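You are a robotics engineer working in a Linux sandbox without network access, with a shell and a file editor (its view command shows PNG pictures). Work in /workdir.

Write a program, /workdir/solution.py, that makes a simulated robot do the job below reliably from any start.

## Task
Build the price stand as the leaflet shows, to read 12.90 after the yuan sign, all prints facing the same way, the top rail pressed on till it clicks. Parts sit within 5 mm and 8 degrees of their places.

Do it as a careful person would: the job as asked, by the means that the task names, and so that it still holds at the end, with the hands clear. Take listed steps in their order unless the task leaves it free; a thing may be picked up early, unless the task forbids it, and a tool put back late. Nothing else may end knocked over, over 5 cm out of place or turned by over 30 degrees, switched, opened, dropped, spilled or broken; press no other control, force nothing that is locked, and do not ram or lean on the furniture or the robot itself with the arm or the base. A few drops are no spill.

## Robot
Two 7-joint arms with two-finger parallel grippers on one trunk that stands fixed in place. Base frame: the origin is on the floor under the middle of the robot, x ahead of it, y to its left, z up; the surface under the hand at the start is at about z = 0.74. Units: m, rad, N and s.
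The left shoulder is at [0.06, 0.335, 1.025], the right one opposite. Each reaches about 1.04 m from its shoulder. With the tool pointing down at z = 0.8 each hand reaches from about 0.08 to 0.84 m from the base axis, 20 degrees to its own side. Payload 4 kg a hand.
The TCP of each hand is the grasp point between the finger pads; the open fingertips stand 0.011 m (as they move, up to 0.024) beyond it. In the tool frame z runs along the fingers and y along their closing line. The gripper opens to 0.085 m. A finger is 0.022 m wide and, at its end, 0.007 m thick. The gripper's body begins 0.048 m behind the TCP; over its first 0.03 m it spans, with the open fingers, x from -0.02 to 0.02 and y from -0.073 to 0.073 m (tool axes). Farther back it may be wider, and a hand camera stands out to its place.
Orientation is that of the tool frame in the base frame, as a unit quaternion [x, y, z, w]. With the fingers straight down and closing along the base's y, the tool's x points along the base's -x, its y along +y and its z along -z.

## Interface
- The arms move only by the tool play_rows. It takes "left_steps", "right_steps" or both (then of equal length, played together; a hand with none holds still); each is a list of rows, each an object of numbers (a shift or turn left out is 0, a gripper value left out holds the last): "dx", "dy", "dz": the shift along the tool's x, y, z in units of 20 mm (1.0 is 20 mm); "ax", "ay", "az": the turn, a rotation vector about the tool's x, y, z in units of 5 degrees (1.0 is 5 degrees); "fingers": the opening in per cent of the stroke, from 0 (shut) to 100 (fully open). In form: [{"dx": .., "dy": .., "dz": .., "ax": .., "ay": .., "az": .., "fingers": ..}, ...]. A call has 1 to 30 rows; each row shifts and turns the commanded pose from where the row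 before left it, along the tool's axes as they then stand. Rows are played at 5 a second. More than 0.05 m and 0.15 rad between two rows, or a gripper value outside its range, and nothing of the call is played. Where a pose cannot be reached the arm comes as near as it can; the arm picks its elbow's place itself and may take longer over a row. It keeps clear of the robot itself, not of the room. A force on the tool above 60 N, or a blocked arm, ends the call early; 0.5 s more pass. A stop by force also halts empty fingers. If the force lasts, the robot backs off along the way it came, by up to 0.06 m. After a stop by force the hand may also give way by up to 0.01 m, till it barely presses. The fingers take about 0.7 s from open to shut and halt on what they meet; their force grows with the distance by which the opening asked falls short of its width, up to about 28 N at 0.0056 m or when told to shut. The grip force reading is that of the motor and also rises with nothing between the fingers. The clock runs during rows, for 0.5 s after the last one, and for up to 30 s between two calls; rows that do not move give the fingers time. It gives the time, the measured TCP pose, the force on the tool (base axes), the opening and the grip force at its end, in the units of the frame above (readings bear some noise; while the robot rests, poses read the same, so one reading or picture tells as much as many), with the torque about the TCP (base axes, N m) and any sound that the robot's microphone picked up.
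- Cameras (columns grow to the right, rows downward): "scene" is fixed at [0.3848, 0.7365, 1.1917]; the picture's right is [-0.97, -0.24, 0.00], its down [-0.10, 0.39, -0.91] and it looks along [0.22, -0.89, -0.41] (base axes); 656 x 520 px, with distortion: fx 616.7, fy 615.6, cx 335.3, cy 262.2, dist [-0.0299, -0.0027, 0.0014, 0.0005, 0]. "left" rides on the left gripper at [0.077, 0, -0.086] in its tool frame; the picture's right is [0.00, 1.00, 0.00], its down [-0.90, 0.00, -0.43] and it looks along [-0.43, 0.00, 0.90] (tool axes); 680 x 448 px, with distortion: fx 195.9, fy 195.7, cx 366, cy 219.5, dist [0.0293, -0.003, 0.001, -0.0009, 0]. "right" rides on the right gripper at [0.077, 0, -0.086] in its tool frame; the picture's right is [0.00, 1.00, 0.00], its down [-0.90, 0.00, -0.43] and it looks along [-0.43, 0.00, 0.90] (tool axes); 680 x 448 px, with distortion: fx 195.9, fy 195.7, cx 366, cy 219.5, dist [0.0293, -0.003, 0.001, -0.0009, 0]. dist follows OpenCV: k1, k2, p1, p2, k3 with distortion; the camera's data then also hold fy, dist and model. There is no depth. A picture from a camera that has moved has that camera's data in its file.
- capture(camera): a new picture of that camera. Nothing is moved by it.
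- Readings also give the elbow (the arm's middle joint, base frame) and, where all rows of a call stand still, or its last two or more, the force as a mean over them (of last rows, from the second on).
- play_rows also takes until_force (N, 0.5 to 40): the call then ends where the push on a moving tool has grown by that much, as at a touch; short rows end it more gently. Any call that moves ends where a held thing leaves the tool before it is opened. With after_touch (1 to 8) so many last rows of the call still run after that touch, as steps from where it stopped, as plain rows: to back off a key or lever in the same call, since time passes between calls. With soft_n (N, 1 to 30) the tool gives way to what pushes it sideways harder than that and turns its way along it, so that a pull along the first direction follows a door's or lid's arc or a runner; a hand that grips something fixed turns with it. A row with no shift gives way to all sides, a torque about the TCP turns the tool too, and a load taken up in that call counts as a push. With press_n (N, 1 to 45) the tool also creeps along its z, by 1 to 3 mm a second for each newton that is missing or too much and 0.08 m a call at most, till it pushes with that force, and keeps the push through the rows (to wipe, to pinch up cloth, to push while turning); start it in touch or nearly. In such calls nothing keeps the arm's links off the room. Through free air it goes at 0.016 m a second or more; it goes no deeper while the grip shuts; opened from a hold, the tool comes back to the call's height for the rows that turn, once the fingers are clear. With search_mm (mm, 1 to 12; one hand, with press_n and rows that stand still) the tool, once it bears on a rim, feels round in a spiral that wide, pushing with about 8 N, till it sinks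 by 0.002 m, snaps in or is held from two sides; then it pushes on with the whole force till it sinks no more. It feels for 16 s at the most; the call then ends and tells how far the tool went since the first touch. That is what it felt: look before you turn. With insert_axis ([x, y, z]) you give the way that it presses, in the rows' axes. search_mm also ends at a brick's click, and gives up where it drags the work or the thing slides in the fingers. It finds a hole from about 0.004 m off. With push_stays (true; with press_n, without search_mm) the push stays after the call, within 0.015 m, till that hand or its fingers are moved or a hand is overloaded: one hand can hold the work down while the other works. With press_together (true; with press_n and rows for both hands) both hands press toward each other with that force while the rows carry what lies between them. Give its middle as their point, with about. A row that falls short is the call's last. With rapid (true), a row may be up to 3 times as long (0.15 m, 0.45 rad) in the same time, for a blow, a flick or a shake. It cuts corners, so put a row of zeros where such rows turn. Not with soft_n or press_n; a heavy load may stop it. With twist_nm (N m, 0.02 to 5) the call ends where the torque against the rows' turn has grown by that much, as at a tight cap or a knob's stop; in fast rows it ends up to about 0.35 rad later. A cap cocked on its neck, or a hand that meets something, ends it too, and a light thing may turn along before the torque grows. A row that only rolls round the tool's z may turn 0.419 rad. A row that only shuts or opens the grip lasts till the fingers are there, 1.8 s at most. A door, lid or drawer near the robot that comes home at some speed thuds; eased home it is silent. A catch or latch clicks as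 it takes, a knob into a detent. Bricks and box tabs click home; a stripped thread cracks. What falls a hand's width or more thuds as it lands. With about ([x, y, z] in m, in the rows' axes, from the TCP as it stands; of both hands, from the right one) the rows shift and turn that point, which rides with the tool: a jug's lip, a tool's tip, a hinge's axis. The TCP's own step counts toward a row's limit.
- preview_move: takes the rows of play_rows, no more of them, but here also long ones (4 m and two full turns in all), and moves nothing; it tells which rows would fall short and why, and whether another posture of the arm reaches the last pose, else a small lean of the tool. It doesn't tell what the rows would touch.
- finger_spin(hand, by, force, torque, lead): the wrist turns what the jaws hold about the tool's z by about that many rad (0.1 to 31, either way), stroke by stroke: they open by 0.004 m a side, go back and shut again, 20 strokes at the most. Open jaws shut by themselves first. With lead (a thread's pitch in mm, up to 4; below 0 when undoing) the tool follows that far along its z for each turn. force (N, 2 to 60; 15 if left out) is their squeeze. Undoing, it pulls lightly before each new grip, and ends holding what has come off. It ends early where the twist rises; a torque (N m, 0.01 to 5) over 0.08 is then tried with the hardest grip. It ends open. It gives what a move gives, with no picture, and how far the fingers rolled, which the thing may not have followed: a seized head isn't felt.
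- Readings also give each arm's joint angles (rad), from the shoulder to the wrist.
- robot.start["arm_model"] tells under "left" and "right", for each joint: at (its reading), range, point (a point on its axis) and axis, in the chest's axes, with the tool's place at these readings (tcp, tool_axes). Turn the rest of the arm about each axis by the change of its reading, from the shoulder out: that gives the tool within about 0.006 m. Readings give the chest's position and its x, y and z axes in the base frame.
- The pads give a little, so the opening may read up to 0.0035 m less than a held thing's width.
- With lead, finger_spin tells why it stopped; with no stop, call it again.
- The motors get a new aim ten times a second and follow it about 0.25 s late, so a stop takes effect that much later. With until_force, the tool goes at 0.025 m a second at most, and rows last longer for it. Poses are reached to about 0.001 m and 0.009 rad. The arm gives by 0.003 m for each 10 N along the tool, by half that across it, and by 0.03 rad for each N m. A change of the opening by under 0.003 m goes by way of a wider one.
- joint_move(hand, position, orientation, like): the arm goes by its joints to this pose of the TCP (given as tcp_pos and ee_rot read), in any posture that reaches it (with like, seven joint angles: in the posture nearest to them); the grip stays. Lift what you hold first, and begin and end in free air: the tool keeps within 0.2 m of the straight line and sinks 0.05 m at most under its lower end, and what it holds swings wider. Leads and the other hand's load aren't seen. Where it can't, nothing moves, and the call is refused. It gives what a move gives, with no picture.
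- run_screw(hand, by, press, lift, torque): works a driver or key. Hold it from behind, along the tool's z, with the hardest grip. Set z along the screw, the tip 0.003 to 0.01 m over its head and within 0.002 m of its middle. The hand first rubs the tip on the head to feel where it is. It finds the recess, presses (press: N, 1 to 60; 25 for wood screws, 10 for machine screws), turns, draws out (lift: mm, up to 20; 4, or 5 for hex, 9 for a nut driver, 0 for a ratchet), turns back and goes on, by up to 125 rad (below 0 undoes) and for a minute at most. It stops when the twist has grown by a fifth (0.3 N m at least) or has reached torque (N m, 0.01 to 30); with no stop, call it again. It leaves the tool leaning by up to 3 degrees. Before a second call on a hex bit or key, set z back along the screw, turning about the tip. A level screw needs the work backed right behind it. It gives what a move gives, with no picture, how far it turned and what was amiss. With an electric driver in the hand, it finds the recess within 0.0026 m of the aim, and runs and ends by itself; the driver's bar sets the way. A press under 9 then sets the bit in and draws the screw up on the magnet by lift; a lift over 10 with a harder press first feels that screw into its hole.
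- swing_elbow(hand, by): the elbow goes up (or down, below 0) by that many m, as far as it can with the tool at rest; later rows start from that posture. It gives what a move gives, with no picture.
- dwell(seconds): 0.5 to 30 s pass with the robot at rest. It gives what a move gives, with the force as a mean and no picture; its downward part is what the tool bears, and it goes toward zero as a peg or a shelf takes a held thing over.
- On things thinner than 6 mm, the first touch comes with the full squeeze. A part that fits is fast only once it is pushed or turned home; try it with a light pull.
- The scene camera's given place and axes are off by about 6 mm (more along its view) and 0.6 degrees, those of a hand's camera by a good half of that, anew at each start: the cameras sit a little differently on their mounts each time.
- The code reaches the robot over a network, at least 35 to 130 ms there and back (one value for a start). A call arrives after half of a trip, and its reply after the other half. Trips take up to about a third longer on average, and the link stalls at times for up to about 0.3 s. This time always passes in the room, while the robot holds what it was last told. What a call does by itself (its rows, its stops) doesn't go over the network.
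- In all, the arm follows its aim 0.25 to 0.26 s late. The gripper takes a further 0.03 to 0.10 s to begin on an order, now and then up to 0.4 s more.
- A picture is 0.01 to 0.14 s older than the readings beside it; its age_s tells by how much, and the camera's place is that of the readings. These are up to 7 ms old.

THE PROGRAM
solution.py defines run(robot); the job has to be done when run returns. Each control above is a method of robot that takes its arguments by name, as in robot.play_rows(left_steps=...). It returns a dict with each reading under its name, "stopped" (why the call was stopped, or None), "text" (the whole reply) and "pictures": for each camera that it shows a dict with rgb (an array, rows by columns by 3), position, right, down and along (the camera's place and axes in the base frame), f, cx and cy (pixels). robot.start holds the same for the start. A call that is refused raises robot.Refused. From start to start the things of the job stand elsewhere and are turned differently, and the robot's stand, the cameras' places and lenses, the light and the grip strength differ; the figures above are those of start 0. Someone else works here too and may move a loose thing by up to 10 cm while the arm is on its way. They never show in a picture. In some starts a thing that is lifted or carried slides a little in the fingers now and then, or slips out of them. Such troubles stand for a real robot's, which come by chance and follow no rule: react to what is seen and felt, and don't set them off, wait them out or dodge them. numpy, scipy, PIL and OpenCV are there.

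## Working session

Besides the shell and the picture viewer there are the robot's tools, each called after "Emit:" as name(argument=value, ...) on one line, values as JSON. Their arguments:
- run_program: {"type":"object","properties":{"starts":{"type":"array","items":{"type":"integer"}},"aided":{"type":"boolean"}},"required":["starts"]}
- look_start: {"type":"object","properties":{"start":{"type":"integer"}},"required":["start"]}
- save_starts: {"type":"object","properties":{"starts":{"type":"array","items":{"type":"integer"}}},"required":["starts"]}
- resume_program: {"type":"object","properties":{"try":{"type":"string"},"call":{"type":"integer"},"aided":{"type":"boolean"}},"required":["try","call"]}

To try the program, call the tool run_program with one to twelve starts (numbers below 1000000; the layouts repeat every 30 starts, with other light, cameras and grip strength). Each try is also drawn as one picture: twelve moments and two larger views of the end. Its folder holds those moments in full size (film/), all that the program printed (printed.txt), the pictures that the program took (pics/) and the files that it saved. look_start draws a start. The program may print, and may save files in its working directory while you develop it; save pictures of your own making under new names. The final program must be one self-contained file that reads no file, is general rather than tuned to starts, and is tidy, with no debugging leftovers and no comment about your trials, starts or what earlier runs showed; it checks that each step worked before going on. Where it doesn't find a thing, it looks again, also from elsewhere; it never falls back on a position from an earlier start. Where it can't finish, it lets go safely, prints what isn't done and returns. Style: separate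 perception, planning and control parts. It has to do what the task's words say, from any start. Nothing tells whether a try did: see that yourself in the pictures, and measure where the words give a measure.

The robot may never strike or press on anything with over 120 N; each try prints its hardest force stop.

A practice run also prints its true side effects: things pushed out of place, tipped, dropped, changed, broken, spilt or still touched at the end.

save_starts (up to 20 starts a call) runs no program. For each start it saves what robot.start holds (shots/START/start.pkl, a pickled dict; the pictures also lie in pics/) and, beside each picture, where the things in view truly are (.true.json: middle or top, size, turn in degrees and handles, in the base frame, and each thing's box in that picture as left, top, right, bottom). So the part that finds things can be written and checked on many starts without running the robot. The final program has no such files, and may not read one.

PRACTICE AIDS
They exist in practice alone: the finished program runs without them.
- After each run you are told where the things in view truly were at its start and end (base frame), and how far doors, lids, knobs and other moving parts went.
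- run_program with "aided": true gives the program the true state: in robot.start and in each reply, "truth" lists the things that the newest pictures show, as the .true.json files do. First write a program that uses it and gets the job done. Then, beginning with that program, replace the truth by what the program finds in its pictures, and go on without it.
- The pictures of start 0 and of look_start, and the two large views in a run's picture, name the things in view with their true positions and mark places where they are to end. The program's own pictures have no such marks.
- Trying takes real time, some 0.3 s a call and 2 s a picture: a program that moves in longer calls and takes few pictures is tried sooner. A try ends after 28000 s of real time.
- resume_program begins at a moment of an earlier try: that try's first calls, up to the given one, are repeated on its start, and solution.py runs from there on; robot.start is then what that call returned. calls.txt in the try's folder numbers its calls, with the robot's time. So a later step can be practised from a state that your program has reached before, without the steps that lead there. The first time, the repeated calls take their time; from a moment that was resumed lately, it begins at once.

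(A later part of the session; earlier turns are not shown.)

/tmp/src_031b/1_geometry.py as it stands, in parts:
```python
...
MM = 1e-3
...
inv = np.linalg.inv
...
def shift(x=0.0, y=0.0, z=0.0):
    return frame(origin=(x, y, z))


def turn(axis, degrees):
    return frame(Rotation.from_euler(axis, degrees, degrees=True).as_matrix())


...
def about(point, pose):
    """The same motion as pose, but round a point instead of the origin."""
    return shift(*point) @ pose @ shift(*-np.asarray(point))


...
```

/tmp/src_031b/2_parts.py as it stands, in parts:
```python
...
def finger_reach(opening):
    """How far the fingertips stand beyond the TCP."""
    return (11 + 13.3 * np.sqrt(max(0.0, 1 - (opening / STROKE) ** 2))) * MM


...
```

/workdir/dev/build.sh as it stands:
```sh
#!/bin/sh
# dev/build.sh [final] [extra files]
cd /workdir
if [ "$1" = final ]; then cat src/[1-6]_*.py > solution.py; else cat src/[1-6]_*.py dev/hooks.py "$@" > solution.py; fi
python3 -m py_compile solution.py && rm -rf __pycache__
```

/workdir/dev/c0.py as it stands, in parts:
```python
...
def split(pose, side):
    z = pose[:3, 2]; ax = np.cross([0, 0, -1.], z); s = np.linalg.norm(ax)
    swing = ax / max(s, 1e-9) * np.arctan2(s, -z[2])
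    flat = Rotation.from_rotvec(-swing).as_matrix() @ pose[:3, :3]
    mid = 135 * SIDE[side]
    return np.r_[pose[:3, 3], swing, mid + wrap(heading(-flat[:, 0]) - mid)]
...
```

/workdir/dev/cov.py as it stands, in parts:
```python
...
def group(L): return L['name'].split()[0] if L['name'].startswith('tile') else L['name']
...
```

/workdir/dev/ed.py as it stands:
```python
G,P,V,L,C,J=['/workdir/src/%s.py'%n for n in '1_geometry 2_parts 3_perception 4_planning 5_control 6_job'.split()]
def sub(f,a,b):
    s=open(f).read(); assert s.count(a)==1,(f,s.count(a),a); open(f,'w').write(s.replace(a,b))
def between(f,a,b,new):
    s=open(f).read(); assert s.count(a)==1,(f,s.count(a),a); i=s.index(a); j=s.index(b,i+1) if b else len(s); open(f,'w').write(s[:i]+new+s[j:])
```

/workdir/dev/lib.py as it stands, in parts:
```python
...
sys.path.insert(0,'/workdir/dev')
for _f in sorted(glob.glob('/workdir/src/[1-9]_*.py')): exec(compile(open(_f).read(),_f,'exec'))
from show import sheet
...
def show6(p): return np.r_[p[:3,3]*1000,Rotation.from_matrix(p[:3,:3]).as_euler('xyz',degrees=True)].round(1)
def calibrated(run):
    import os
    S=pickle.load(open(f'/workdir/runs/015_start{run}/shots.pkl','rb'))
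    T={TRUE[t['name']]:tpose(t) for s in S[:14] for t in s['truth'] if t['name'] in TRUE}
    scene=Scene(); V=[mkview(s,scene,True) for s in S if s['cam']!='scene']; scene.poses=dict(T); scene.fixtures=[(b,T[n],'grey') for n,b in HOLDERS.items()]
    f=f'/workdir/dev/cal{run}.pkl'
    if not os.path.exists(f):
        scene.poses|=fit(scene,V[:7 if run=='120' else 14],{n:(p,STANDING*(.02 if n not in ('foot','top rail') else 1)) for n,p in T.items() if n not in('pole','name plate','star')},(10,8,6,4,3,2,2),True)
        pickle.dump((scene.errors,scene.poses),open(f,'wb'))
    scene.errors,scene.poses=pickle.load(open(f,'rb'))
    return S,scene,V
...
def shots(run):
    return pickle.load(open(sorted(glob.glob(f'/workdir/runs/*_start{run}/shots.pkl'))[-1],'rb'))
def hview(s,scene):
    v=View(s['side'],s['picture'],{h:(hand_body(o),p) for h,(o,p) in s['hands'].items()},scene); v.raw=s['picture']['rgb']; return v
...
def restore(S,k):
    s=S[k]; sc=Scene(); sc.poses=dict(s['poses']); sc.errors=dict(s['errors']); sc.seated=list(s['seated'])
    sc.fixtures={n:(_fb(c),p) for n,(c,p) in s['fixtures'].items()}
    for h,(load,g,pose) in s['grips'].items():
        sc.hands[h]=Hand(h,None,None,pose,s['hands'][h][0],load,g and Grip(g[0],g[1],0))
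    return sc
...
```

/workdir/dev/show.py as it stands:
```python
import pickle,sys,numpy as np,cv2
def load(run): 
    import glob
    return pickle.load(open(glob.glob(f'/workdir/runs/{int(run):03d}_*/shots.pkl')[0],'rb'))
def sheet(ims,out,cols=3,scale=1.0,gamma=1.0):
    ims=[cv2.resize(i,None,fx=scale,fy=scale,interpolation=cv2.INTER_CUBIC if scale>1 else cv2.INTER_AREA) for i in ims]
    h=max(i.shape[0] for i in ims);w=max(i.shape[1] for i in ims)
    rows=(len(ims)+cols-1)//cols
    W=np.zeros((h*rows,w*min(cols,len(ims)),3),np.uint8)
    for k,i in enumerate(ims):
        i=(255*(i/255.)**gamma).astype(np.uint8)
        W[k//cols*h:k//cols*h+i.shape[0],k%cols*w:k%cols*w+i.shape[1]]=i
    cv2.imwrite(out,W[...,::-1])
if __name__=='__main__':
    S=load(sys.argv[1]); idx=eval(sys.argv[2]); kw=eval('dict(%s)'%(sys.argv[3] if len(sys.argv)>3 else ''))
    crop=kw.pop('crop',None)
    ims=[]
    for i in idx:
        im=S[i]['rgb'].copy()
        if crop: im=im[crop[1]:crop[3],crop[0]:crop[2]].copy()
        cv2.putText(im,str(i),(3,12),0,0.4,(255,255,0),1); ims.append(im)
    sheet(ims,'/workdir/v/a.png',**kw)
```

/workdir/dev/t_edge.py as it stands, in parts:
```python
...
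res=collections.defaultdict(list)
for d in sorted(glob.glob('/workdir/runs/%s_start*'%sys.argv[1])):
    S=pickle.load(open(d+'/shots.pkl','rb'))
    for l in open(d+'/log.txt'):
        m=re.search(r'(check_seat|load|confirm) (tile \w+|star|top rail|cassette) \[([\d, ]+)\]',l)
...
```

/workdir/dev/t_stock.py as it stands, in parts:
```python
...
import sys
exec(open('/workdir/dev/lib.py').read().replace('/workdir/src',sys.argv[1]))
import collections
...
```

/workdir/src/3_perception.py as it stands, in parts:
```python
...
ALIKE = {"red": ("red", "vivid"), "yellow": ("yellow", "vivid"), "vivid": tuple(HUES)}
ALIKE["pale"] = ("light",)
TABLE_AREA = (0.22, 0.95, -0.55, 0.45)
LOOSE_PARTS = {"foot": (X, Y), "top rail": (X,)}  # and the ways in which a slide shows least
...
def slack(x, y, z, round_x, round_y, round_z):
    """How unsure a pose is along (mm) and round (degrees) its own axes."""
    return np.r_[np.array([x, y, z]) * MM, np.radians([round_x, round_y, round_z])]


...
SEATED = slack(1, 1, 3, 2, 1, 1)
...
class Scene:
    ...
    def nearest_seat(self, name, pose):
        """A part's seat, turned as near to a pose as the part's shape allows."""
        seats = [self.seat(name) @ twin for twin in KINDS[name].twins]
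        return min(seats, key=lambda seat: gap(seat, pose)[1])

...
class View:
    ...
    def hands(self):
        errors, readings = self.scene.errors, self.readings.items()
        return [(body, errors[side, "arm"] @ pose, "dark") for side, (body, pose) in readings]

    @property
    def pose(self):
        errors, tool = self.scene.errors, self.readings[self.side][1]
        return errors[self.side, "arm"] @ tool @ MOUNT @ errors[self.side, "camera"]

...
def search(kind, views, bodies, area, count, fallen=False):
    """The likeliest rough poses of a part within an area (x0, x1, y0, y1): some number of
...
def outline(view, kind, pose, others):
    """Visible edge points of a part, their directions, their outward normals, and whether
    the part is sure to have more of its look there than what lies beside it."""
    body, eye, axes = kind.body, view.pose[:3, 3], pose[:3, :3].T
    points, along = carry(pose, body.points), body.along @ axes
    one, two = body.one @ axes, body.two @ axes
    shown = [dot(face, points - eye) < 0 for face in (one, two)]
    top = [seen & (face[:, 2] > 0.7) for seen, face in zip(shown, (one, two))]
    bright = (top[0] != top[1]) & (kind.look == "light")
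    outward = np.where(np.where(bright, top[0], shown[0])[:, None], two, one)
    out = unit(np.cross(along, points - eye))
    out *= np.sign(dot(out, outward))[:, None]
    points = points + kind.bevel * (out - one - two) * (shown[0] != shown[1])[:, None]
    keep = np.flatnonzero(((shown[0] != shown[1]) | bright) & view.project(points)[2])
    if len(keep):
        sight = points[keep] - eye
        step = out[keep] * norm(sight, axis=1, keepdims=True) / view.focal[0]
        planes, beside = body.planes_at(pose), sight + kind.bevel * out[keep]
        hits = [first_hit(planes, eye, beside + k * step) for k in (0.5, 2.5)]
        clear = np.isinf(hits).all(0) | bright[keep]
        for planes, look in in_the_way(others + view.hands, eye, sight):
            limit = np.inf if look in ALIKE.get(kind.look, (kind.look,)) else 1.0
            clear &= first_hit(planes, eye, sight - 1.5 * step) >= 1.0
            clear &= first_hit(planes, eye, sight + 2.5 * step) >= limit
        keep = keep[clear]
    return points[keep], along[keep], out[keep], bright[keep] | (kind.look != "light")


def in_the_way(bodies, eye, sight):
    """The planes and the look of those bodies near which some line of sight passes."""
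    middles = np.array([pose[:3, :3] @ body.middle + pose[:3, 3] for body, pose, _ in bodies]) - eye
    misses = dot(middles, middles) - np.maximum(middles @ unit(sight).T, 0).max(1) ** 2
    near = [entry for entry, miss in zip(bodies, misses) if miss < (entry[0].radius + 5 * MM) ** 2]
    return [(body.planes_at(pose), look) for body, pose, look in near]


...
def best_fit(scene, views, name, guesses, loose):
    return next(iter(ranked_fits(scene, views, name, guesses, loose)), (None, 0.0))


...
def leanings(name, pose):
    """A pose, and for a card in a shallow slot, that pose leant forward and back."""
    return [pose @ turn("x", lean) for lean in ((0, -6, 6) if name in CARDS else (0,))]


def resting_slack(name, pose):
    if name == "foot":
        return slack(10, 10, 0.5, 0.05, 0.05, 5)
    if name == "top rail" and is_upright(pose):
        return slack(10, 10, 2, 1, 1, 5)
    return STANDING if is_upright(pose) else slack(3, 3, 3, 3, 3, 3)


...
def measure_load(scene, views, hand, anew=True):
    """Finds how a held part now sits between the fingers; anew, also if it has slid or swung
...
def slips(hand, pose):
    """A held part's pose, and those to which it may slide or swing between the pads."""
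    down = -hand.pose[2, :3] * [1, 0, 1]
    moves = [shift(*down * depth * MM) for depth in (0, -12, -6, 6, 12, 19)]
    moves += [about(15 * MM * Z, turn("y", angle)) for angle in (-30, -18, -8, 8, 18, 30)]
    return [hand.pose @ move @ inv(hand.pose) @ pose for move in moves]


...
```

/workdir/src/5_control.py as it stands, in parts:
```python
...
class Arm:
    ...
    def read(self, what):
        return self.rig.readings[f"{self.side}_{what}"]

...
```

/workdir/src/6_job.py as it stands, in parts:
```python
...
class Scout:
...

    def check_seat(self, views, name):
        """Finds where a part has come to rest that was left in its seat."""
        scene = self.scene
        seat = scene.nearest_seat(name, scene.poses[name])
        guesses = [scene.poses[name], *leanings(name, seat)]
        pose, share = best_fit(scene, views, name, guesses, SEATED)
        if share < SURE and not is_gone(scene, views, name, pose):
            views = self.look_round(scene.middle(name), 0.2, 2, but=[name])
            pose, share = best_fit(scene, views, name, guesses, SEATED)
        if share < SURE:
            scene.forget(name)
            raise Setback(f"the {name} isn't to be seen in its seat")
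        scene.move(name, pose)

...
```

View /workdir/v/a.png

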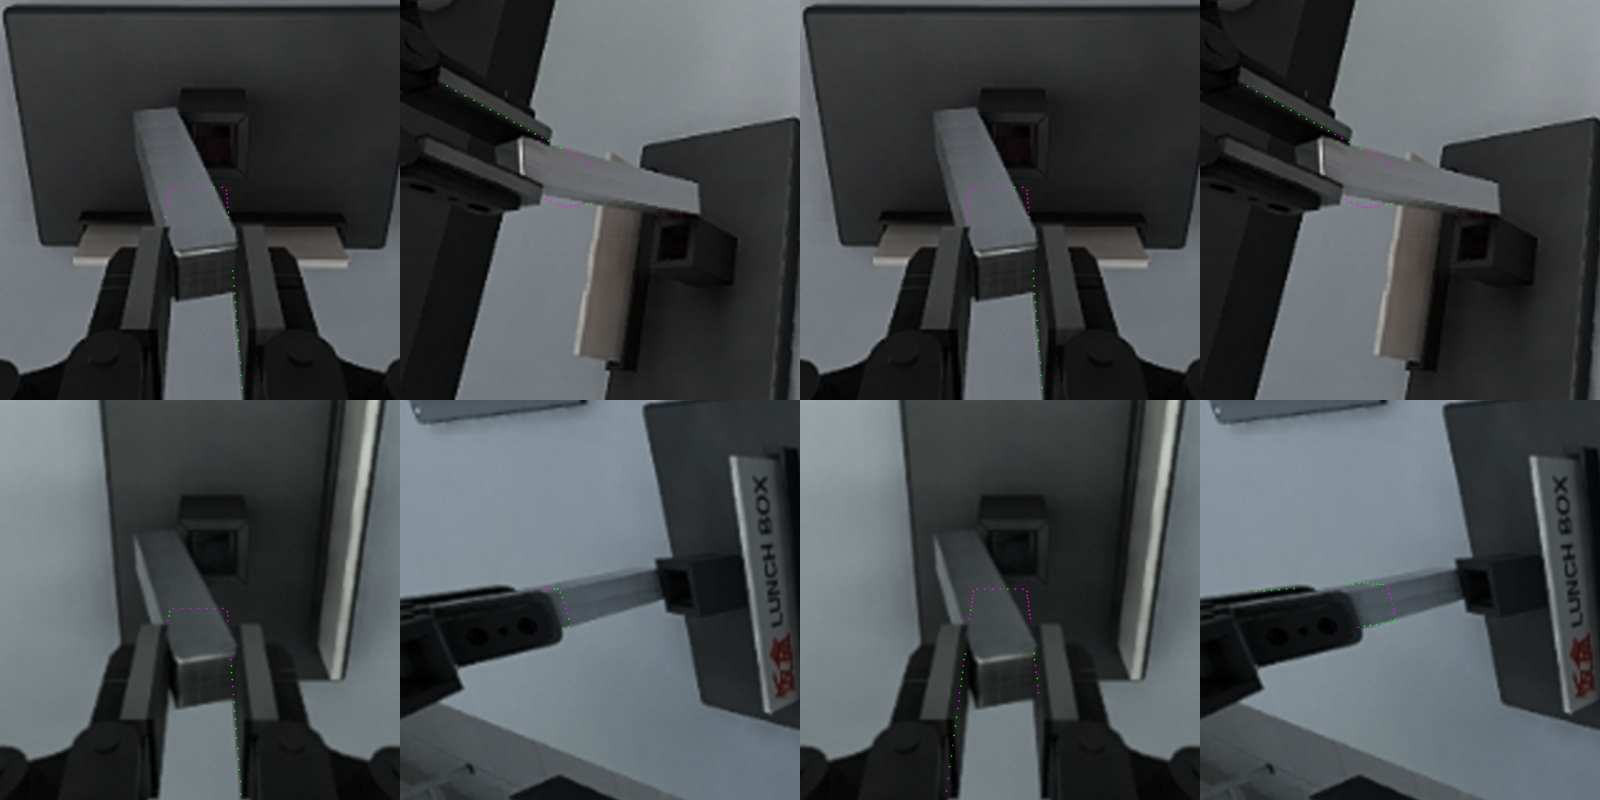

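```bash
cd /workdir && cp -r src /tmp/src_032 && python3 - <<'E'
exec(open('/workdir/dev/ed.py').read())
sub(V,'''        return [(body, errors[side, "arm"] @ pose, "dark") for side, (body, pose) in readings]
''','''        return [(body, errors[side, "arm"] @ pose, "hand") for side, (body, pose) in readings]
''')
sub(V,'''ALIKE["pale"] = ("light",)
''','''ALIKE |= {"dark": ("dark", "hand"), "pale": ("light",)}
''')
sub(V,'''        for planes, look in in_the_way(others + view.hands, eye, sight):
            limit = np.inf if look in ALIKE.get(kind.look, (kind.look,)) else 1.0
''','''        misleading = ALIKE.get(kind.look, ("light", "hand"))  # a hand's rim mimics a light edge
        for planes, look in in_the_way(others + view.hands, eye, sight):
            limit = np.inf if look in misleading else 1.0
''')
E
cat > dev/t_hand.py <<'E'
import sys
exec(open('/workdir/dev/lib.py').read().replace('/workdir/src',sys.argv[1]))
import re
out=[]
for d in sorted(sum([glob.glob('/workdir/runs/%s_start*'%r) for r in ('029','031','032')],[])):
    S=pickle.load(open(d+'/shots.pkl','rb')); prev=''
    for l in open(d+'/log.txt'):
        m=re.search(r'(check_seat|load|confirm) (pole|name plate) \[([\d, ]+)\]',l)
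        if 'insert' in l or 'press_n' in l: prev='anew'
        if not m: continue
        what,n,ks=m.group(1),m.group(2),[int(x) for x in m.group(3).split(',')]
        sc=restore(S,ks[-1]); V=[hview(S[k],sc) for k in ks]
        if n not in sc.poses: continue
        p0=sc.poses[n]
        if what=='load':
            if prev!='anew': continue
            prev=''; s=measure_load(sc,V,[h for h in sc.hands.values() if h.load==n][0]); p=sc.poses[n]
        elif what=='check_seat':
            p0=sc.nearest_seat(n,p0); p,s=best_fit(sc,V,n,[sc.poses[n],*leanings(n,p0)],SEATED)
        else:
            what+=str(len(ks)); p,s=best_fit(sc,V,n,[p0],0.3*resting_slack(n,p0) if len(ks)==1 else slack(.5,.5,.5,.5,.3,1))
        out.append((what,n,d[-12:],ks[0],s,show6(inv(p0)@p)))
pickle.dump(out,open(sys.argv[2],'wb'))
E
cat > dev/t_hand2.py <<'E'
import pickle,numpy as np,collections
np.set_printoptions(suppress=True,linewidth=200)
A,B=(pickle.load(open(f,'rb')) for f in ('/tmp/h_old','/tmp/h_new')); r=collections.defaultdict(list)
for a,b in zip(A,B):
    r[a[:2]].append(np.r_[a[4],b[4],a[5],b[5]])
    if abs(a[5]-b[5]).max()>2 or b[4]<.4: print(a[:4],round(a[4],2),a[5],round(b[4],2),b[5])
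for k,v in r.items():
    v=np.array(v); print(k,len(v),v[:,:2].mean(0).round(2),v[:,:2].min(0).round(2),np.median(abs(v[:,2:8]),0).round(1),np.median(abs(v[:,8:]),0).round(1))
E
export OMP_NUM_THREADS=1; timeout 570 python3 dev/t_hand.py /workdir/src /tmp/h_new & timeout 570 python3 dev/t_hand.py /tmp/src_032 /tmp/h_old; wait; python3 dev/t_hand2.py; grep -n '"dark"' src/*.py
```

```text
('confirm2', 'pole', '029_start440', 81) 0.39 [-0.3 -0.2 -0.   0.2 -0.1 -0. ] 0.39 [-0.3 -0.2 -0.   0.2 -0.1 -0. ]
('confirm2', 'pole', '029_start442', 37) 0.4 [ 0.2  0.  -0.  -0.   0.1  0.1] 0.4 [ 0.2  0.  -0.  -0.   0.1  0.1]
('confirm2', 'pole', '029_start443', 53) 0.27 [ 0.4 -0.2 -0.   0.2  0.1 -0. ] 0.27 [ 0.4 -0.2 -0.   0.2  0.1 -0. ]
('confirm2', 'pole', '029_start443', 59) 0.38 [ 0. -0. -0.  0.  0.  0.] 0.38 [ 0. -0. -0.  0.  0.  0.]
('load', 'pole', '029_start444', 22) 0.77 [11.3 -0.1  1.   0.1 -7.3  0.3] 0.72 [ 0.9 -0.3  0.5  0.4 -0.7  0.2]
('load', 'pole', '029_start444', 32) 0.59 [ 9.   0.   8.7 -0.3  2.5  0. ] 0.38 [ 1.1 -0.   3.6 -0.   1.8 -0.1]
('load', 'pole', '031_start450', 32) 0.73 [-5.  -0.  -1.3  0.  -1.   0.1] 0.69 [  0.1  -0.1 -23.3   0.1  -4.4  -0.1]
('load', 'pole', '031_start454', 23) 0.64 [ -0.2   0.2 -14.7  -0.2  -0.9  -0.2] 0.7 [-0.6  0.1  1.2 -0.1 -0.3 -0.1]
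('confirm2', 'pole', '031_start455', 31) 0.31 [-0. -0.  0.  0. -0. -0.] 0.31 [-0. -0.  0.  0. -0. -0.]
('load', 'pole', '032_start424', 23) 0.48 [-2.2 -0.5 30.6  0.4 -0.6  0.1] 0.35 [-8.1 -0.3 30.2  0.2  3.4  0. ]
('load', 'pole', '032_start424', 25) 0.49 [ 0.7  0.   0.3 -0.3 -1.8 -0.1] 0.34 [ 0.  0.  0. -0.  0.  0.]
('confirm2', 'pole', '032_start433', 45) 0.24 [ 0.1 -0.1  0.   0.1  0.   0. ] 0.24 [ 0.1 -0.1  0.   0.1  0.   0. ]
('load', 'pole', '032_start447', 22) 0.47 [-0.8 -0.3 39.9  0.1 -0.5  0.3] 0.42 [-2.1 -0.2 20.6  0.2  3.7  0.2]
('load', 'pole', '032_start447', 24) 0.46 [-1.5  0.2  9.3 -0.1  0.  -0.1] 0.4 [-1.8  0.   9.7  0.  -0.1 -0. ]
('load', 'pole', '032_start447', 33) 0.71 [-0.2 -4.8 -1.  -1.2 -0.1  0. ] 0.76 [-0.2 -4.6  1.4 -1.1 -0.2  0. ]
('confirm1', 'name plate') 32 [0.85 0.85] [0.71 0.71] [0.6 0.4 0.  0.  0.  0.1] [0.6 0.4 0.  0.  0.  0.1]
('load', 'name plate') 27 [0.81 0.81] [0.65 0.64] [1.  0.1 1.1 0.2 0.3 0.1] [0.9 0.1 1.1 0.2 0.3 0.1]
('check_seat', 'name plate') 26 [0.84 0.84] [0.71 0.71] [0.3 0.7 0.5 0.5 0.2 0.1] [0.3 0.7 0.5 0.5 0.2 0.1]
('confirm1', 'pole') 31 [0.54 0.54] [0.43 0.43] [0.4 0.6 0.  0.  0.  0.1] [0.4 0.6 0.  0.  0.  0.1]
('load', 'pole') 36 [0.68 0.67] [0.46 0.34] [0.7 0.1 1.2 0.2 0.6 0.1] [0.6 0.1 1.4 0.1 0.6 0. ]
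('check_seat', 'pole') 27 [0.65 0.65] [0.43 0.43] [0.3 0.2 0.6 0.2 0.3 0.1] [0.4 0.2 0.6 0.2 0.3 0.1]
('confirm2', 'pole') 68 [0.56 0.56] [0.24 0.24] [0.  0.  0.  0.1 0.  0. ] [0.  0.  0.  0.1 0.  0. ]
src/2_parts.py:188:    look="dark",
src/2_parts.py:195:        Print(shift(z=24 * MM) @ FACE_UP, (-55, 55, -58, -20), FOOT_SLOT, 10, "dark", 0.1),
src/2_parts.py:196:        Print(shift(z=52 * MM) @ FACE_UP, (-12, 12.1, 0, 24.1), FOOT_SOCKET, 5, "dark", 0.2),
src/3_perception.py:10:ALIKE |= {"dark": ("dark", "hand"), "pale": ("light",)}
src/3_perception.py:218:            elif look == "dark":
```

```bash
cd /workdir && python3 - <<'E'
exec(open('/workdir/dev/ed.py').read())
sub(V,'''    """A held part's pose, and those to which it may slide or swing between the pads."""
    down = -hand.pose[2, :3] * [1, 0, 1]
    moves = [shift(*down * depth * MM) for depth in (0, -12, -6, 6, 12, 19)]
    moves += [about(15 * MM * Z, turn("y", angle)) for angle in (-30, -18, -8, 8, 18, 30)]
''','''    """A held part's pose, and those to which it may slide or swing between the pads, or in
    which it may hang askew from their tips."""
    down, tips = -hand.pose[2, :3] * [1, 0, 1], finger_reach(hand.opening) * Z
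    moves = [shift(*down * depth * MM) for depth in (0, -12, -6, 6, 12, 19, 26)]
    moves += [about(15 * MM * Z, turn("y", angle)) for angle in (-30, -18, -8, 8, 18, 30)]
    moves += [about(tips, turn("x", angle)) @ moves[6] for angle in (-17, -10, 10, 17)]
''')
E
export OMP_NUM_THREADS=1; cp /tmp/h_new /tmp/h_old; timeout 570 python3 dev/t_hand.py /workdir/src /tmp/h_new; python3 dev/t_hand2.py | grep load
```

```text
('load', 'pole', '029_start444', 32) 0.38 [ 1.1 -0.   3.6 -0.   1.8 -0.1] 0.38 [ 1.1 -0.   3.6 -0.   1.8 -0.1]
('load', 'pole', '032_start424', 23) 0.35 [-8.1 -0.3 30.2  0.2  3.4  0. ] 0.47 [ -7.2 -13.7 -24.9  -9.6   3.9  -0.7]
('load', 'pole', '032_start424', 25) 0.34 [ 0.  0.  0. -0.  0.  0.] 0.34 [ 0.  0.  0. -0.  0.  0.]
('load', 'pole', '032_start447', 22) 0.42 [-2.1 -0.2 20.6  0.2  3.7  0.2] 0.52 [  0.5 -21.5 -20.9 -16.6  -0.3   0.2]
('load', 'pole', '032_start447', 24) 0.4 [-1.8  0.   9.7  0.  -0.1 -0. ] 0.4 [-1.8  0.   9.7  0.  -0.1 -0. ]
('load', 'name plate') 27 [0.81 0.81] [0.64 0.64] [0.9 0.1 1.1 0.2 0.3 0.1] [0.9 0.1 1.1 0.2 0.3 0.1]
('load', 'pole') 36 [0.67 0.68] [0.34 0.34] [0.6 0.1 1.4 0.1 0.6 0. ] [0.6 0.1 1.4 0.1 0.6 0. ]
```

```bash
cd /workdir && python3 - <<'E'
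exec(open('/workdir/dev/ed.py').read())
sub(V,'''    moves += [about(15 * MM * Z, turn("y", angle)) for angle in (-30, -18, -8, 8, 18, 30)]
    moves += [about(tips, turn("x", angle)) @ moves[6] for angle in (-17, -10, 10, 17)]
''','''    lowest = moves[-1]
    moves += [about(tips, turn("x", angle)) @ lowest for angle in (-17, -10, 10, 17)]
    moves += [about(15 * MM * Z, turn("y", angle)) for angle in (-30, -18, -8, 8, 18, 30)]
''')
E
awk 'length>100{print FILENAME":"FNR": "length}' src/*.py; sh dev/build.sh; cp -r src /tmp/src_033
```

```text
(no output)
```

Emit:
run_program(starts=[459,460,461,462,463,464,465,467,468,469], aided=false)

```text
start 459: the program ran to its end; ended at 489 s after 346 calls; force stops 0; side effects: none; picture: runs/033_start459/film.png
truly, at the start (base frame, m): price stand foot middle [0.421, 0.019, 0.766], turned 144.0 degrees; square pole middle [0.555, 0.17, 0.788], turned -90.0 degrees; figure cassette middle [0.74, 0.26, 0.796], turned -90.0 degrees; yuan sign tile middle [0.55, -0.26, 0.777], turned -90.0 degrees; figure one tile middle [0.7, -0.14, 0.777], turned -90.0 degrees; figure two tile middle [0.625, -0.2, 0.777], turned -90.0 degrees; figure nine tile middle [0.55, -0.14, 0.777], turned -90.0 degrees; figure nought tile middle [0.625, -0.14, 0.777], turned -90.0 degrees; sale star middle [0.701, -0.245, 0.784], turned -90.0 degrees; name plate middle [0.555, 0.29, 0.764], turned -90.0 degrees; top rail middle [0.649, 0.084, 0.756], turned 91.0 degrees; figure five tile middle [0.55, -0.2, 0.777], turned -90.0 degrees; figure seven tile middle [0.625, -0.26, 0.777], turned -90.0 degrees; cup price ticket middle [0.645, 0.46, 0.767], turned -180.0 degrees; shelf divider middle [0.665, 0.505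, 0.791], turned 0.0 degrees
truly, at the end (base frame, m): price stand foot middle [0.421, 0.019, 0.766], turned 144.0 degrees; square pole middle [0.414, 0.01, 0.8], turned -126.0 degrees; figure cassette middle [0.414, 0.01, 0.864], turned 144.0 degrees; yuan sign tile middle [0.478, -0.038, 0.882], turned 144.0 degrees; figure one tile middle [0.446, -0.014, 0.882], turned 144.0 degrees; figure two tile middle [0.413, 0.01, 0.882], turned 144.0 degrees; figure nine tile middle [0.381, 0.033, 0.882], turned 144.0 degrees; figure nought tile middle [0.349, 0.057, 0.882], turned 144.0 degrees; sale star middle [0.414, 0.011, 0.956], turned 144.0 degrees; name plate middle [0.445, 0.054, 0.776], turned 144.0 degrees; top rail middle [0.414, 0.01, 0.918], turned 144.0 degrees; figure five tile middle [0.55, -0.2, 0.777], turned -90.0 degrees; figure seven tile middle [0.625, -0.26, 0.777], turned -90.0 degrees; cup price ticket middle [0.645, 0.46, 0.767], turned -180.0 degrees; shelf divider middle [0.665, 0.505, 0.791], turned 0.0 degrees; green paper cup middle [0.555, 0.627, 0.765], turned -105.0 degrees
The price stand is built.

start 460: the program ran to its end; ended at 840 s after 554 calls; force stops 0; side effects: none; picture: runs/033_start460/film.png
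truly, at the start (base frame, m): price stand foot middle [0.543, -0.027, 0.766], turned -176.0 degrees; square pole middle [0.555, 0.17, 0.788], turned -90.0 degrees; figure cassette middle [0.74, 0.26, 0.796], turned -90.0 degrees; yuan sign tile middle [0.55, -0.26, 0.777], turned -90.0 degrees; figure one tile middle [0.7, -0.14, 0.777], turned -90.0 degrees; figure two tile middle [0.625, -0.2, 0.777], turned -90.0 degrees; figure nine tile middle [0.55, -0.14, 0.777], turned -90.0 degrees; figure nought tile middle [0.625, -0.14, 0.777], turned -90.0 degrees; sale star middle [0.701, -0.245, 0.784], turned -90.0 degrees; name plate middle [0.555, 0.29, 0.764], turned -90.0 degrees; top rail middle [0.729, 0.038, 0.752], turned -54.0 degrees; figure five tile middle [0.55, -0.2, 0.777], turned -90.0 degrees; figure seven tile middle [0.625, -0.26, 0.777], turned -90.0 degrees
truly, at the end (base frame, m): price stand foot middle [0.453, 0.024, 0.766], turned -177.0 degrees; square pole middle [0.454, 0.012, 0.8], turned -87.0 degrees; figure cassette middle [0.454, 0.012, 0.864], turned -177.0 degrees; yuan sign tile middle [0.533, 0.018, 0.882], turned -177.0 degrees; figure one tile middle [0.494, 0.014, 0.882], turned -177.0 degrees; figure two tile middle [0.455, 0.013, 0.882], turned -177.0 degrees; figure nine tile middle [0.415, 0.01, 0.882], turned -177.0 degrees; figure nought tile middle [0.375, 0.008, 0.882], turned -177.0 degrees; sale star middle [0.454, 0.011, 0.956], turned -177.0 degrees; name plate middle [0.451, 0.067, 0.776], turned -177.0 degrees; top rail middle [0.454, 0.012, 0.918], turned -177.0 degrees; figure five tile middle [0.55, -0.2, 0.777], turned -90.0 degrees; figure seven tile middle [0.625, -0.26, 0.777], turned -90.0 degrees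; cup price ticket middle [0.645, 0.46, 0.767], turned -180.0 degrees; shelf divider middle [0.665, 0.505, 0.791], turned 0.0 degrees; shelf divider middle [0.665, 0.55, 0.791], turned 0.0 degrees
The price stand is built.

start 461: the program ran to its end; ended at 519 s after 321 calls; force stops 0; side effects: none; picture: runs/033_start461/film.png
truly, at the start (base frame, m): price stand foot middle [0.625, -0.051, 0.766], turned 75.0 degrees; square pole middle [0.605, 0.12, 0.788], turned -90.0 degrees; figure cassette middle [0.79, 0.21, 0.796], turned -90.0 degrees; yuan sign tile middle [0.6, -0.31, 0.777], turned -90.0 degrees; figure one tile middle [0.75, -0.19, 0.777], turned -90.0 degrees; figure two tile middle [0.675, -0.25, 0.777], turned -90.0 degrees; figure nine tile middle [0.6, -0.19, 0.777], turned -90.0 degrees; figure nought tile middle [0.675, -0.19, 0.777], turned -90.0 degrees; sale star middle [0.751, -0.295, 0.784], turned -90.0 degrees; name plate middle [0.605, 0.24, 0.764], turned -90.0 degrees; top rail middle [0.697, 0.263, 0.758], turned 70.0 degrees; figure five tile middle [0.6, -0.25, 0.777], turned -90.0 degrees; figure seven tile middle [0.675, -0.31, 0.777], turned -90.0 degrees; cup price ticket middle [0.695, 0.41, 0.767], turned -180.0 degrees; shelf divider middle [0.715, 0.455, 0.791], turned 0.0 degrees; shelf divider middle [0.715, 0.5, 0.791], turned 0.0 degrees
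truly, at the end (base frame, m): price stand foot middle [0.49, -0.029, 0.766], turned 75.0 degrees; square pole middle [0.479, -0.026, 0.8], turned -104.0 degrees; figure cassette middle [0.479, -0.026, 0.864], turned 76.0 degrees; yuan sign tile middle [0.46, -0.103, 0.882], turned 76.0 degrees; figure one tile middle [0.469, -0.064, 0.882], turned 76.0 degrees; figure two tile middle [0.479, -0.026, 0.882], turned 76.0 degrees; figure nine tile middle [0.489, 0.012, 0.882], turned 76.0 degrees; figure nought tile middle [0.499, 0.051, 0.882], turned 75.0 degrees; sale star middle [0.478, -0.026, 0.956], turned 76.0 degrees; name plate middle [0.532, -0.039, 0.776], turned 75.0 degrees; top rail middle [0.479, -0.026, 0.918], turned 76.0 degrees; figure five tile middle [0.6, -0.25, 0.777], turned -90.0 degrees; figure seven tile middle [0.675, -0.31, 0.777], turned -90.0 degrees; cup price ticket middle [0.695, 0.41, 0.767], turned -180.0 degrees; shelf divider middle [0.715, 0.455, 0.791], turned 0.0 degrees; shelf divider middle [0.715, 0.5, 0.791], turned 0.0 degrees
The price stand is built.

start 462: the program ran to its end; ended at 533 s after 336 calls; force stops 0; side effects: none; picture: runs/033_start462/film.png
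truly, at the start (base frame, m): price stand foot middle [0.43, -0.141, 0.766], turned 123.0 degrees; square pole middle [0.555, 0.07, 0.788], turned -90.0 degrees; figure cassette middle [0.74, 0.16, 0.796], turned -90.0 degrees; yuan sign tile middle [0.55, -0.36, 0.777], turned -90.0 degrees; figure one tile middle [0.7, -0.24, 0.777], turned -90.0 degrees; figure two tile middle [0.625, -0.3, 0.777], turned -90.0 degrees; figure nine tile middle [0.55, -0.24, 0.777], turned -90.0 degrees; figure nought tile middle [0.625, -0.24, 0.777], turned -90.0 degrees; sale star middle [0.701, -0.345, 0.784], turned -90.0 degrees; name plate middle [0.555, 0.19, 0.764], turned -90.0 degrees; top rail middle [0.868, 0.252, 0.752], turned -79.0 degrees; figure five tile middle [0.55, -0.3, 0.777], turned -90.0 degrees; figure seven tile middle [0.625, -0.36, 0.777], turned -90.0 degrees; cup price ticket middle [0.645, 0.36, 0.767], turned -180.0 degrees; shelf divider middle [0.665, 0.405, 0.791], turned 0.0 degrees; shelf divider middle [0.665, 0.45, 0.791], turned 0.0 degrees
truly, at the end (base frame, m): price stand foot middle [0.448, -0.085, 0.766], turned 122.0 degrees; square pole middle [0.438, -0.091, 0.8], turned 32.0 degrees; figure cassette middle [0.438, -0.091, 0.864], turned 122.0 degrees; yuan sign tile middle [0.48, -0.159, 0.882], turned 122.0 degrees; figure one tile middle [0.459, -0.125, 0.882], turned 122.0 degrees; figure two tile middle [0.438, -0.091, 0.882], turned 122.0 degrees; figure nine tile middle [0.418, -0.057, 0.882], turned 122.0 degrees; figure nought tile middle [0.396, -0.023, 0.882], turned 122.0 degrees; sale star middle [0.438, -0.091, 0.956], turned 121.0 degrees; name plate middle [0.486, -0.061, 0.776], turned 122.0 degrees;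 top rail middle [0.438, -0.091, 0.918], turned 122.0 degrees; figure five tile middle [0.55, -0.3, 0.777], turned -90.0 degrees; green paper cup middle [0.555, 0.527, 0.765], turned -105.0 degrees; figure seven tile middle [0.625, -0.36, 0.777], turned -90.0 degrees; shelf divider middle [0.665, 0.405, 0.791], turned 0.0 degrees; shelf divider middle [0.665, 0.45, 0.791], turned 0.0 degrees
The price stand is built.

start 463: the program ran to its end; ended at 561 s after 359 calls; force stops 0; side effects: none; picture: runs/033_start463/film.png
truly, at the start (base frame, m): price stand foot middle [0.524, 0.03, 0.766], turned -102.0 degrees; square pole middle [0.555, 0.17, 0.788], turned -90.0 degrees; figure cassette middle [0.74, 0.26, 0.796], turned -90.0 degrees; yuan sign tile middle [0.55, -0.26, 0.777], turned -90.0 degrees; figure one tile middle [0.7, -0.14, 0.777], turned -90.0 degrees; figure two tile middle [0.625, -0.2, 0.777], turned -90.0 degrees; figure nine tile middle [0.55, -0.14, 0.777], turned -90.0 degrees; figure nought tile middle [0.625, -0.14, 0.777], turned -90.0 degrees; sale star middle [0.701, -0.245, 0.784], turned -90.0 degrees; name plate middle [0.555, 0.29, 0.764], turned -90.0 degrees; top rail middle [0.652, 0.041, 0.755], turned -76.0 degrees; figure five tile middle [0.55, -0.2, 0.777], turned -90.0 degrees; figure seven tile middle [0.625, -0.26, 0.777], turned -90.0 degrees
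truly, at the end (base frame, m): price stand foot middle [0.443, 0.022, 0.766], turned -103.0 degrees; square pole middle [0.455, 0.02, 0.8], turned -103.0 degrees; figure cassette middle [0.455, 0.02, 0.864], turned -103.0 degrees; yuan sign tile middle [0.473, 0.097, 0.882], turned -103.0 degrees; figure one tile middle [0.464, 0.059, 0.882], turned -103.0 degrees; figure two tile middle [0.456, 0.02, 0.882], turned -103.0 degrees; figure nine tile middle [0.446, -0.019, 0.882], turned -103.0 degrees; figure nought tile middle [0.437, -0.058, 0.882], turned -103.0 degrees; sale star middle [0.453, 0.02, 0.956], turned -103.0 degrees; name plate middle [0.402, 0.032, 0.776], turned -103.0 degrees; top rail middle [0.455, 0.02, 0.918], turned 77.0 degrees; figure five tile middle [0.55, -0.2, 0.777], turned -90.0 degrees; figure seven tile middle [0.625, -0.26, 0.777], turned -90.0 degrees; cup price ticket middle [0.645, 0.46, 0.767], turned -180.0 degrees; shelf divider middle [0.665, 0.505, 0.791], turned 0.0 degrees; green paper cup middle [0.555, 0.627, 0.765], turned -105.0 degrees
The price stand is built.

start 464: the program ran to its end; ended at 487 s after 315 calls; force stops 0; side effects: none; picture: runs/033_start464/film.png
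truly, at the start (base frame, m): price stand foot middle [0.549, -0.03, 0.766], turned -138.0 degrees; square pole middle [0.605, 0.12, 0.788], turned -90.0 degrees; figure cassette middle [0.79, 0.21, 0.796], turned -90.0 degrees; yuan sign tile middle [0.6, -0.31, 0.777], turned -90.0 degrees; figure one tile middle [0.75, -0.19, 0.777], turned -90.0 degrees; figure two tile middle [0.675, -0.25, 0.777], turned -90.0 degrees; figure nine tile middle [0.6, -0.19, 0.777], turned -90.0 degrees; figure nought tile middle [0.675, -0.19, 0.777], turned -90.0 degrees; sale star middle [0.751, -0.295, 0.784], turned -90.0 degrees; name plate middle [0.605, 0.24, 0.764], turned -90.0 degrees; top rail middle [0.717, -0.032, 0.752], turned -71.0 degrees; figure five tile middle [0.6, -0.25, 0.777], turned -90.0 degrees; figure seven tile middle [0.675, -0.31, 0.777], turned -90.0 degrees
truly, at the end (base frame, m): price stand foot middle [0.475, -0.02, 0.766], turned -139.0 degrees; square pole middle [0.483, -0.029, 0.8], turned -139.0 degrees; figure cassette middle [0.483, -0.029, 0.864], turned -138.0 degrees; yuan sign tile middle [0.542, 0.024, 0.882], turned -139.0 degrees; figure one tile middle [0.513, -0.002, 0.882], turned -139.0 degrees; figure two tile middle [0.483, -0.028, 0.882], turned -138.0 degrees; figure nine tile middle [0.453, -0.055, 0.882], turned -139.0 degrees; figure nought tile middle [0.424, -0.082, 0.882], turned -138.0 degrees; sale star middle [0.482, -0.027, 0.956], turned -138.0 degrees; name plate middle [0.447, 0.013, 0.776], turned -139.0 degrees; top rail middle [0.483, -0.029, 0.918], turned -138.0 degrees; figure five tile middle [0.6, -0.25, 0.777], turned -90.0 degrees; figure seven tile middle [0.675, -0.31, 0.777], turned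 -90.0 degrees; cup price ticket middle [0.695, 0.41, 0.767], turned -180.0 degrees; shelf divider middle [0.715, 0.455, 0.791], turned 0.0 degrees; shelf divider middle [0.715, 0.5, 0.791], turned 0.0 degrees
The price stand is built.

start 465: the program ran to its end; ended at 531 s after 364 calls; force stops 0; side effects: none; picture: runs/033_start465/film.png
truly, at the start (base frame, m): price stand foot middle [0.581, -0.031, 0.766], turned -23.0 degrees; square pole middle [0.605, 0.12, 0.788], turned -90.0 degrees; figure cassette middle [0.79, 0.21, 0.796], turned -90.0 degrees; yuan sign tile middle [0.6, -0.31, 0.777], turned -90.0 degrees; figure one tile middle [0.75, -0.19, 0.777], turned -90.0 degrees; figure two tile middle [0.675, -0.25, 0.777], turned -90.0 degrees; figure nine tile middle [0.6, -0.19, 0.777], turned -90.0 degrees; figure nought tile middle [0.675, -0.19, 0.777], turned -90.0 degrees; sale star middle [0.751, -0.295, 0.784], turned -90.0 degrees; name plate middle [0.605, 0.24, 0.764], turned -90.0 degrees; top rail middle [0.711, 0.273, 0.758], turned -108.0 degrees; figure five tile middle [0.6, -0.25, 0.777], turned -90.0 degrees; figure seven tile middle [0.675, -0.31, 0.777], turned -90.0 degrees; cup price ticket middle [0.695, 0.41, 0.767], turned -180.0 degrees; shelf divider middle [0.715, 0.455, 0.791], turned 0.0 degrees; shelf divider middle [0.715, 0.5, 0.791], turned 0.0 degrees
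truly, at the end (base frame, m): price stand foot middle [0.475, -0.037, 0.766], turned -22.0 degrees; square pole middle [0.479, -0.026, 0.8], turned -112.0 degrees; figure cassette middle [0.479, -0.026, 0.864], turned -22.0 degrees; yuan sign tile middle [0.405, 0.004, 0.882], turned -22.0 degrees; figure one tile middle [0.442, -0.01, 0.882], turned -22.0 degrees; figure two tile middle [0.479, -0.025, 0.882], turned -22.0 degrees; figure nine tile middle [0.516, -0.041, 0.882], turned -22.0 degrees; figure nought tile middle [0.554, -0.056, 0.882], turned -22.0 degrees; sale star middle [0.479, -0.024, 0.956], turned -22.0 degrees; name plate middle [0.458, -0.076, 0.776], turned -22.0 degrees; top rail middle [0.479, -0.026, 0.918], turned 158.0 degrees; figure five tile middle [0.6, -0.25, 0.777], turned -90.0 degrees; figure seven tile middle [0.675, -0.31, 0.777], turned -90.0 degrees; cup price ticket middle [0.695, 0.41, 0.767], turned -180.0 degrees; shelf divider middle [0.715, 0.455, 0.791], turned 0.0 degrees; shelf divider middle [0.715, 0.5, 0.791], turned 0.0 degrees
The price stand is built.

start 467: the program ran to its end; ended at 502 s after 329 calls; force stops 0; side effects: none; picture: runs/033_start467/film.png
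truly, at the start (base frame, m): price stand foot middle [0.667, 0.002, 0.766], turned -43.0 degrees; square pole middle [0.605, 0.17, 0.788], turned -90.0 degrees; figure cassette middle [0.79, 0.26, 0.796], turned -90.0 degrees; yuan sign tile middle [0.6, -0.26, 0.777], turned -90.0 degrees; figure one tile middle [0.75, -0.14, 0.777], turned -90.0 degrees; figure two tile middle [0.675, -0.2, 0.777], turned -90.0 degrees; figure nine tile middle [0.6, -0.14, 0.777], turned -90.0 degrees; figure nought tile middle [0.675, -0.14, 0.777], turned -90.0 degrees; sale star middle [0.751, -0.245, 0.784], turned -90.0 degrees; name plate middle [0.605, 0.29, 0.764], turned -90.0 degrees; top rail middle [0.708, 0.279, 0.758], turned -108.0 degrees; figure five tile middle [0.6, -0.2, 0.777], turned -90.0 degrees; figure seven tile middle [0.675, -0.26, 0.777], turned -90.0 degrees
truly, at the end (base frame, m): price stand foot middle [0.474, 0.014, 0.766], turned -42.0 degrees; square pole middle [0.482, 0.023, 0.8], turned -132.0 degrees; figure cassette middle [0.482, 0.023, 0.864], turned -42.0 degrees; yuan sign tile middle [0.423, 0.077, 0.882], turned -42.0 degrees; figure one tile middle [0.452, 0.05, 0.882], turned -42.0 degrees; figure two tile middle [0.482, 0.023, 0.882], turned -42.0 degrees; figure nine tile middle [0.512, -0.003, 0.882], turned -42.0 degrees; figure nought tile middle [0.541, -0.031, 0.882], turned -42.0 degrees; sale star middle [0.484, 0.025, 0.956], turned -42.0 degrees; name plate middle [0.445, -0.017, 0.776], turned -42.0 degrees; top rail middle [0.482, 0.023, 0.918], turned 138.0 degrees; figure five tile middle [0.6, -0.2, 0.777], turned -90.0 degrees; figure seven tile middle [0.675, -0.26, 0.777], turned -90.0 degrees; cup price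 ticket middle [0.695, 0.46, 0.767], turned -180.0 degrees; green paper cup middle [0.605, 0.627, 0.765], turned -105.0 degrees; shelf divider middle [0.715, 0.505, 0.791], turned 0.0 degrees
The price stand is built.

start 468: the program ran to its end; ended at 569 s after 356 calls; force stops 0; side effects: none; picture: runs/033_start468/film.png
truly, at the start (base frame, m): price stand foot middle [0.523, 0.007, 0.766], turned 163.0 degrees; square pole middle [0.555, 0.17, 0.788], turned -90.0 degrees; figure cassette middle [0.74, 0.26, 0.796], turned -90.0 degrees; yuan sign tile middle [0.55, -0.26, 0.777], turned -90.0 degrees; figure one tile middle [0.7, -0.14, 0.777], turned -90.0 degrees; figure two tile middle [0.625, -0.2, 0.777], turned -90.0 degrees; figure nine tile middle [0.55, -0.14, 0.777], turned -90.0 degrees; figure nought tile middle [0.625, -0.14, 0.777], turned -90.0 degrees; sale star middle [0.701, -0.245, 0.784], turned -90.0 degrees; name plate middle [0.555, 0.29, 0.764], turned -90.0 degrees; top rail middle [0.684, 0.299, 0.758], turned -93.0 degrees; figure five tile middle [0.55, -0.2, 0.777], turned -90.0 degrees; figure seven tile middle [0.625, -0.26, 0.777], turned -90.0 degrees; price stand leaflet middle [0.892, -0.05, 0.873], turned -94.0 degrees
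truly, at the end (base frame, m): price stand foot middle [0.458, 0.028, 0.766], turned 162.0 degrees; square pole middle [0.454, 0.017, 0.8], turned -109.0 degrees; figure cassette middle [0.454, 0.017, 0.864], turned 161.0 degrees; yuan sign tile middle [0.53, -0.01, 0.882], turned 160.0 degrees; figure one tile middle [0.493, 0.003, 0.882], turned 161.0 degrees; figure two tile middle [0.455, 0.017, 0.882], turned 160.0 degrees; figure nine tile middle [0.417, 0.03, 0.882], turned 161.0 degrees; figure nought tile middle [0.379, 0.043, 0.882], turned 161.0 degrees; sale star middle [0.453, 0.015, 0.956], turned 160.0 degrees; name plate middle [0.471, 0.069, 0.776], turned 162.0 degrees; top rail middle [0.454, 0.016, 0.918], turned 161.0 degrees; figure five tile middle [0.55, -0.2, 0.777], turned -90.0 degrees; figure seven tile middle [0.625, -0.26, 0.777], turned -90.0 degrees; cup price ticket middle [0.645, 0.46, 0.767], turned -180.0 degrees; shelf divider middle [0.665, 0.505, 0.791], turned 0.0 degrees; shelf divider middle [0.665, 0.55, 0.791], turned 0.0 degrees
The price stand is built.

start 469: the program ran to its end; ended at 499 s after 330 calls; force stops 0; side effects: none; picture: runs/033_start469/film.png
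truly, at the start (base frame, m): price stand foot middle [0.561, -0.034, 0.766], turned -113.0 degrees; square pole middle [0.555, 0.12, 0.788], turned -90.0 degrees; figure cassette middle [0.74, 0.21, 0.796], turned -90.0 degrees; yuan sign tile middle [0.55, -0.31, 0.777], turned -90.0 degrees; figure one tile middle [0.7, -0.19, 0.777], turned -90.0 degrees; figure two tile middle [0.625, -0.25, 0.777], turned -90.0 degrees; figure nine tile middle [0.55, -0.19, 0.777], turned -90.0 degrees; figure nought tile middle [0.625, -0.19, 0.777], turned -90.0 degrees; sale star middle [0.701, -0.295, 0.784], turned -90.0 degrees; name plate middle [0.555, 0.24, 0.764], turned -90.0 degrees; top rail middle [0.663, 0.24, 0.758], turned 105.0 degrees; figure five tile middle [0.55, -0.25, 0.777], turned -90.0 degrees; figure seven tile middle [0.625, -0.31, 0.777], turned -90.0 degrees
truly, at the end (base frame, m): price stand foot middle [0.443, -0.024, 0.766], turned -114.0 degrees; square pole middle [0.454, -0.028, 0.8], turned -114.0 degrees; figure cassette middle [0.454, -0.028, 0.864], turned -114.0 degrees; yuan sign tile middle [0.487, 0.044, 0.882], turned -115.0 degrees; figure one tile middle [0.471, 0.008, 0.882], turned -114.0 degrees; figure two tile middle [0.454, -0.028, 0.882], turned -115.0 degrees; figure nine tile middle [0.438, -0.064, 0.882], turned -115.0 degrees; figure nought tile middle [0.422, -0.101, 0.882], turned -114.0 degrees; sale star middle [0.455, -0.029, 0.956], turned -114.0 degrees; name plate middle [0.404, -0.007, 0.776], turned -114.0 degrees; top rail middle [0.454, -0.028, 0.918], turned -114.0 degrees; figure five tile middle [0.55, -0.25, 0.777], turned -90.0 degrees; figure seven tile middle [0.625, -0.31, 0.777], turned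 -90.0 degrees; cup price ticket middle [0.645, 0.41, 0.767], turned -180.0 degrees; green paper cup middle [0.555, 0.577, 0.765], turned -105.0 degrees; shelf divider middle [0.665, 0.455, 0.791], turned 0.0 degrees
The price stand is built.
```

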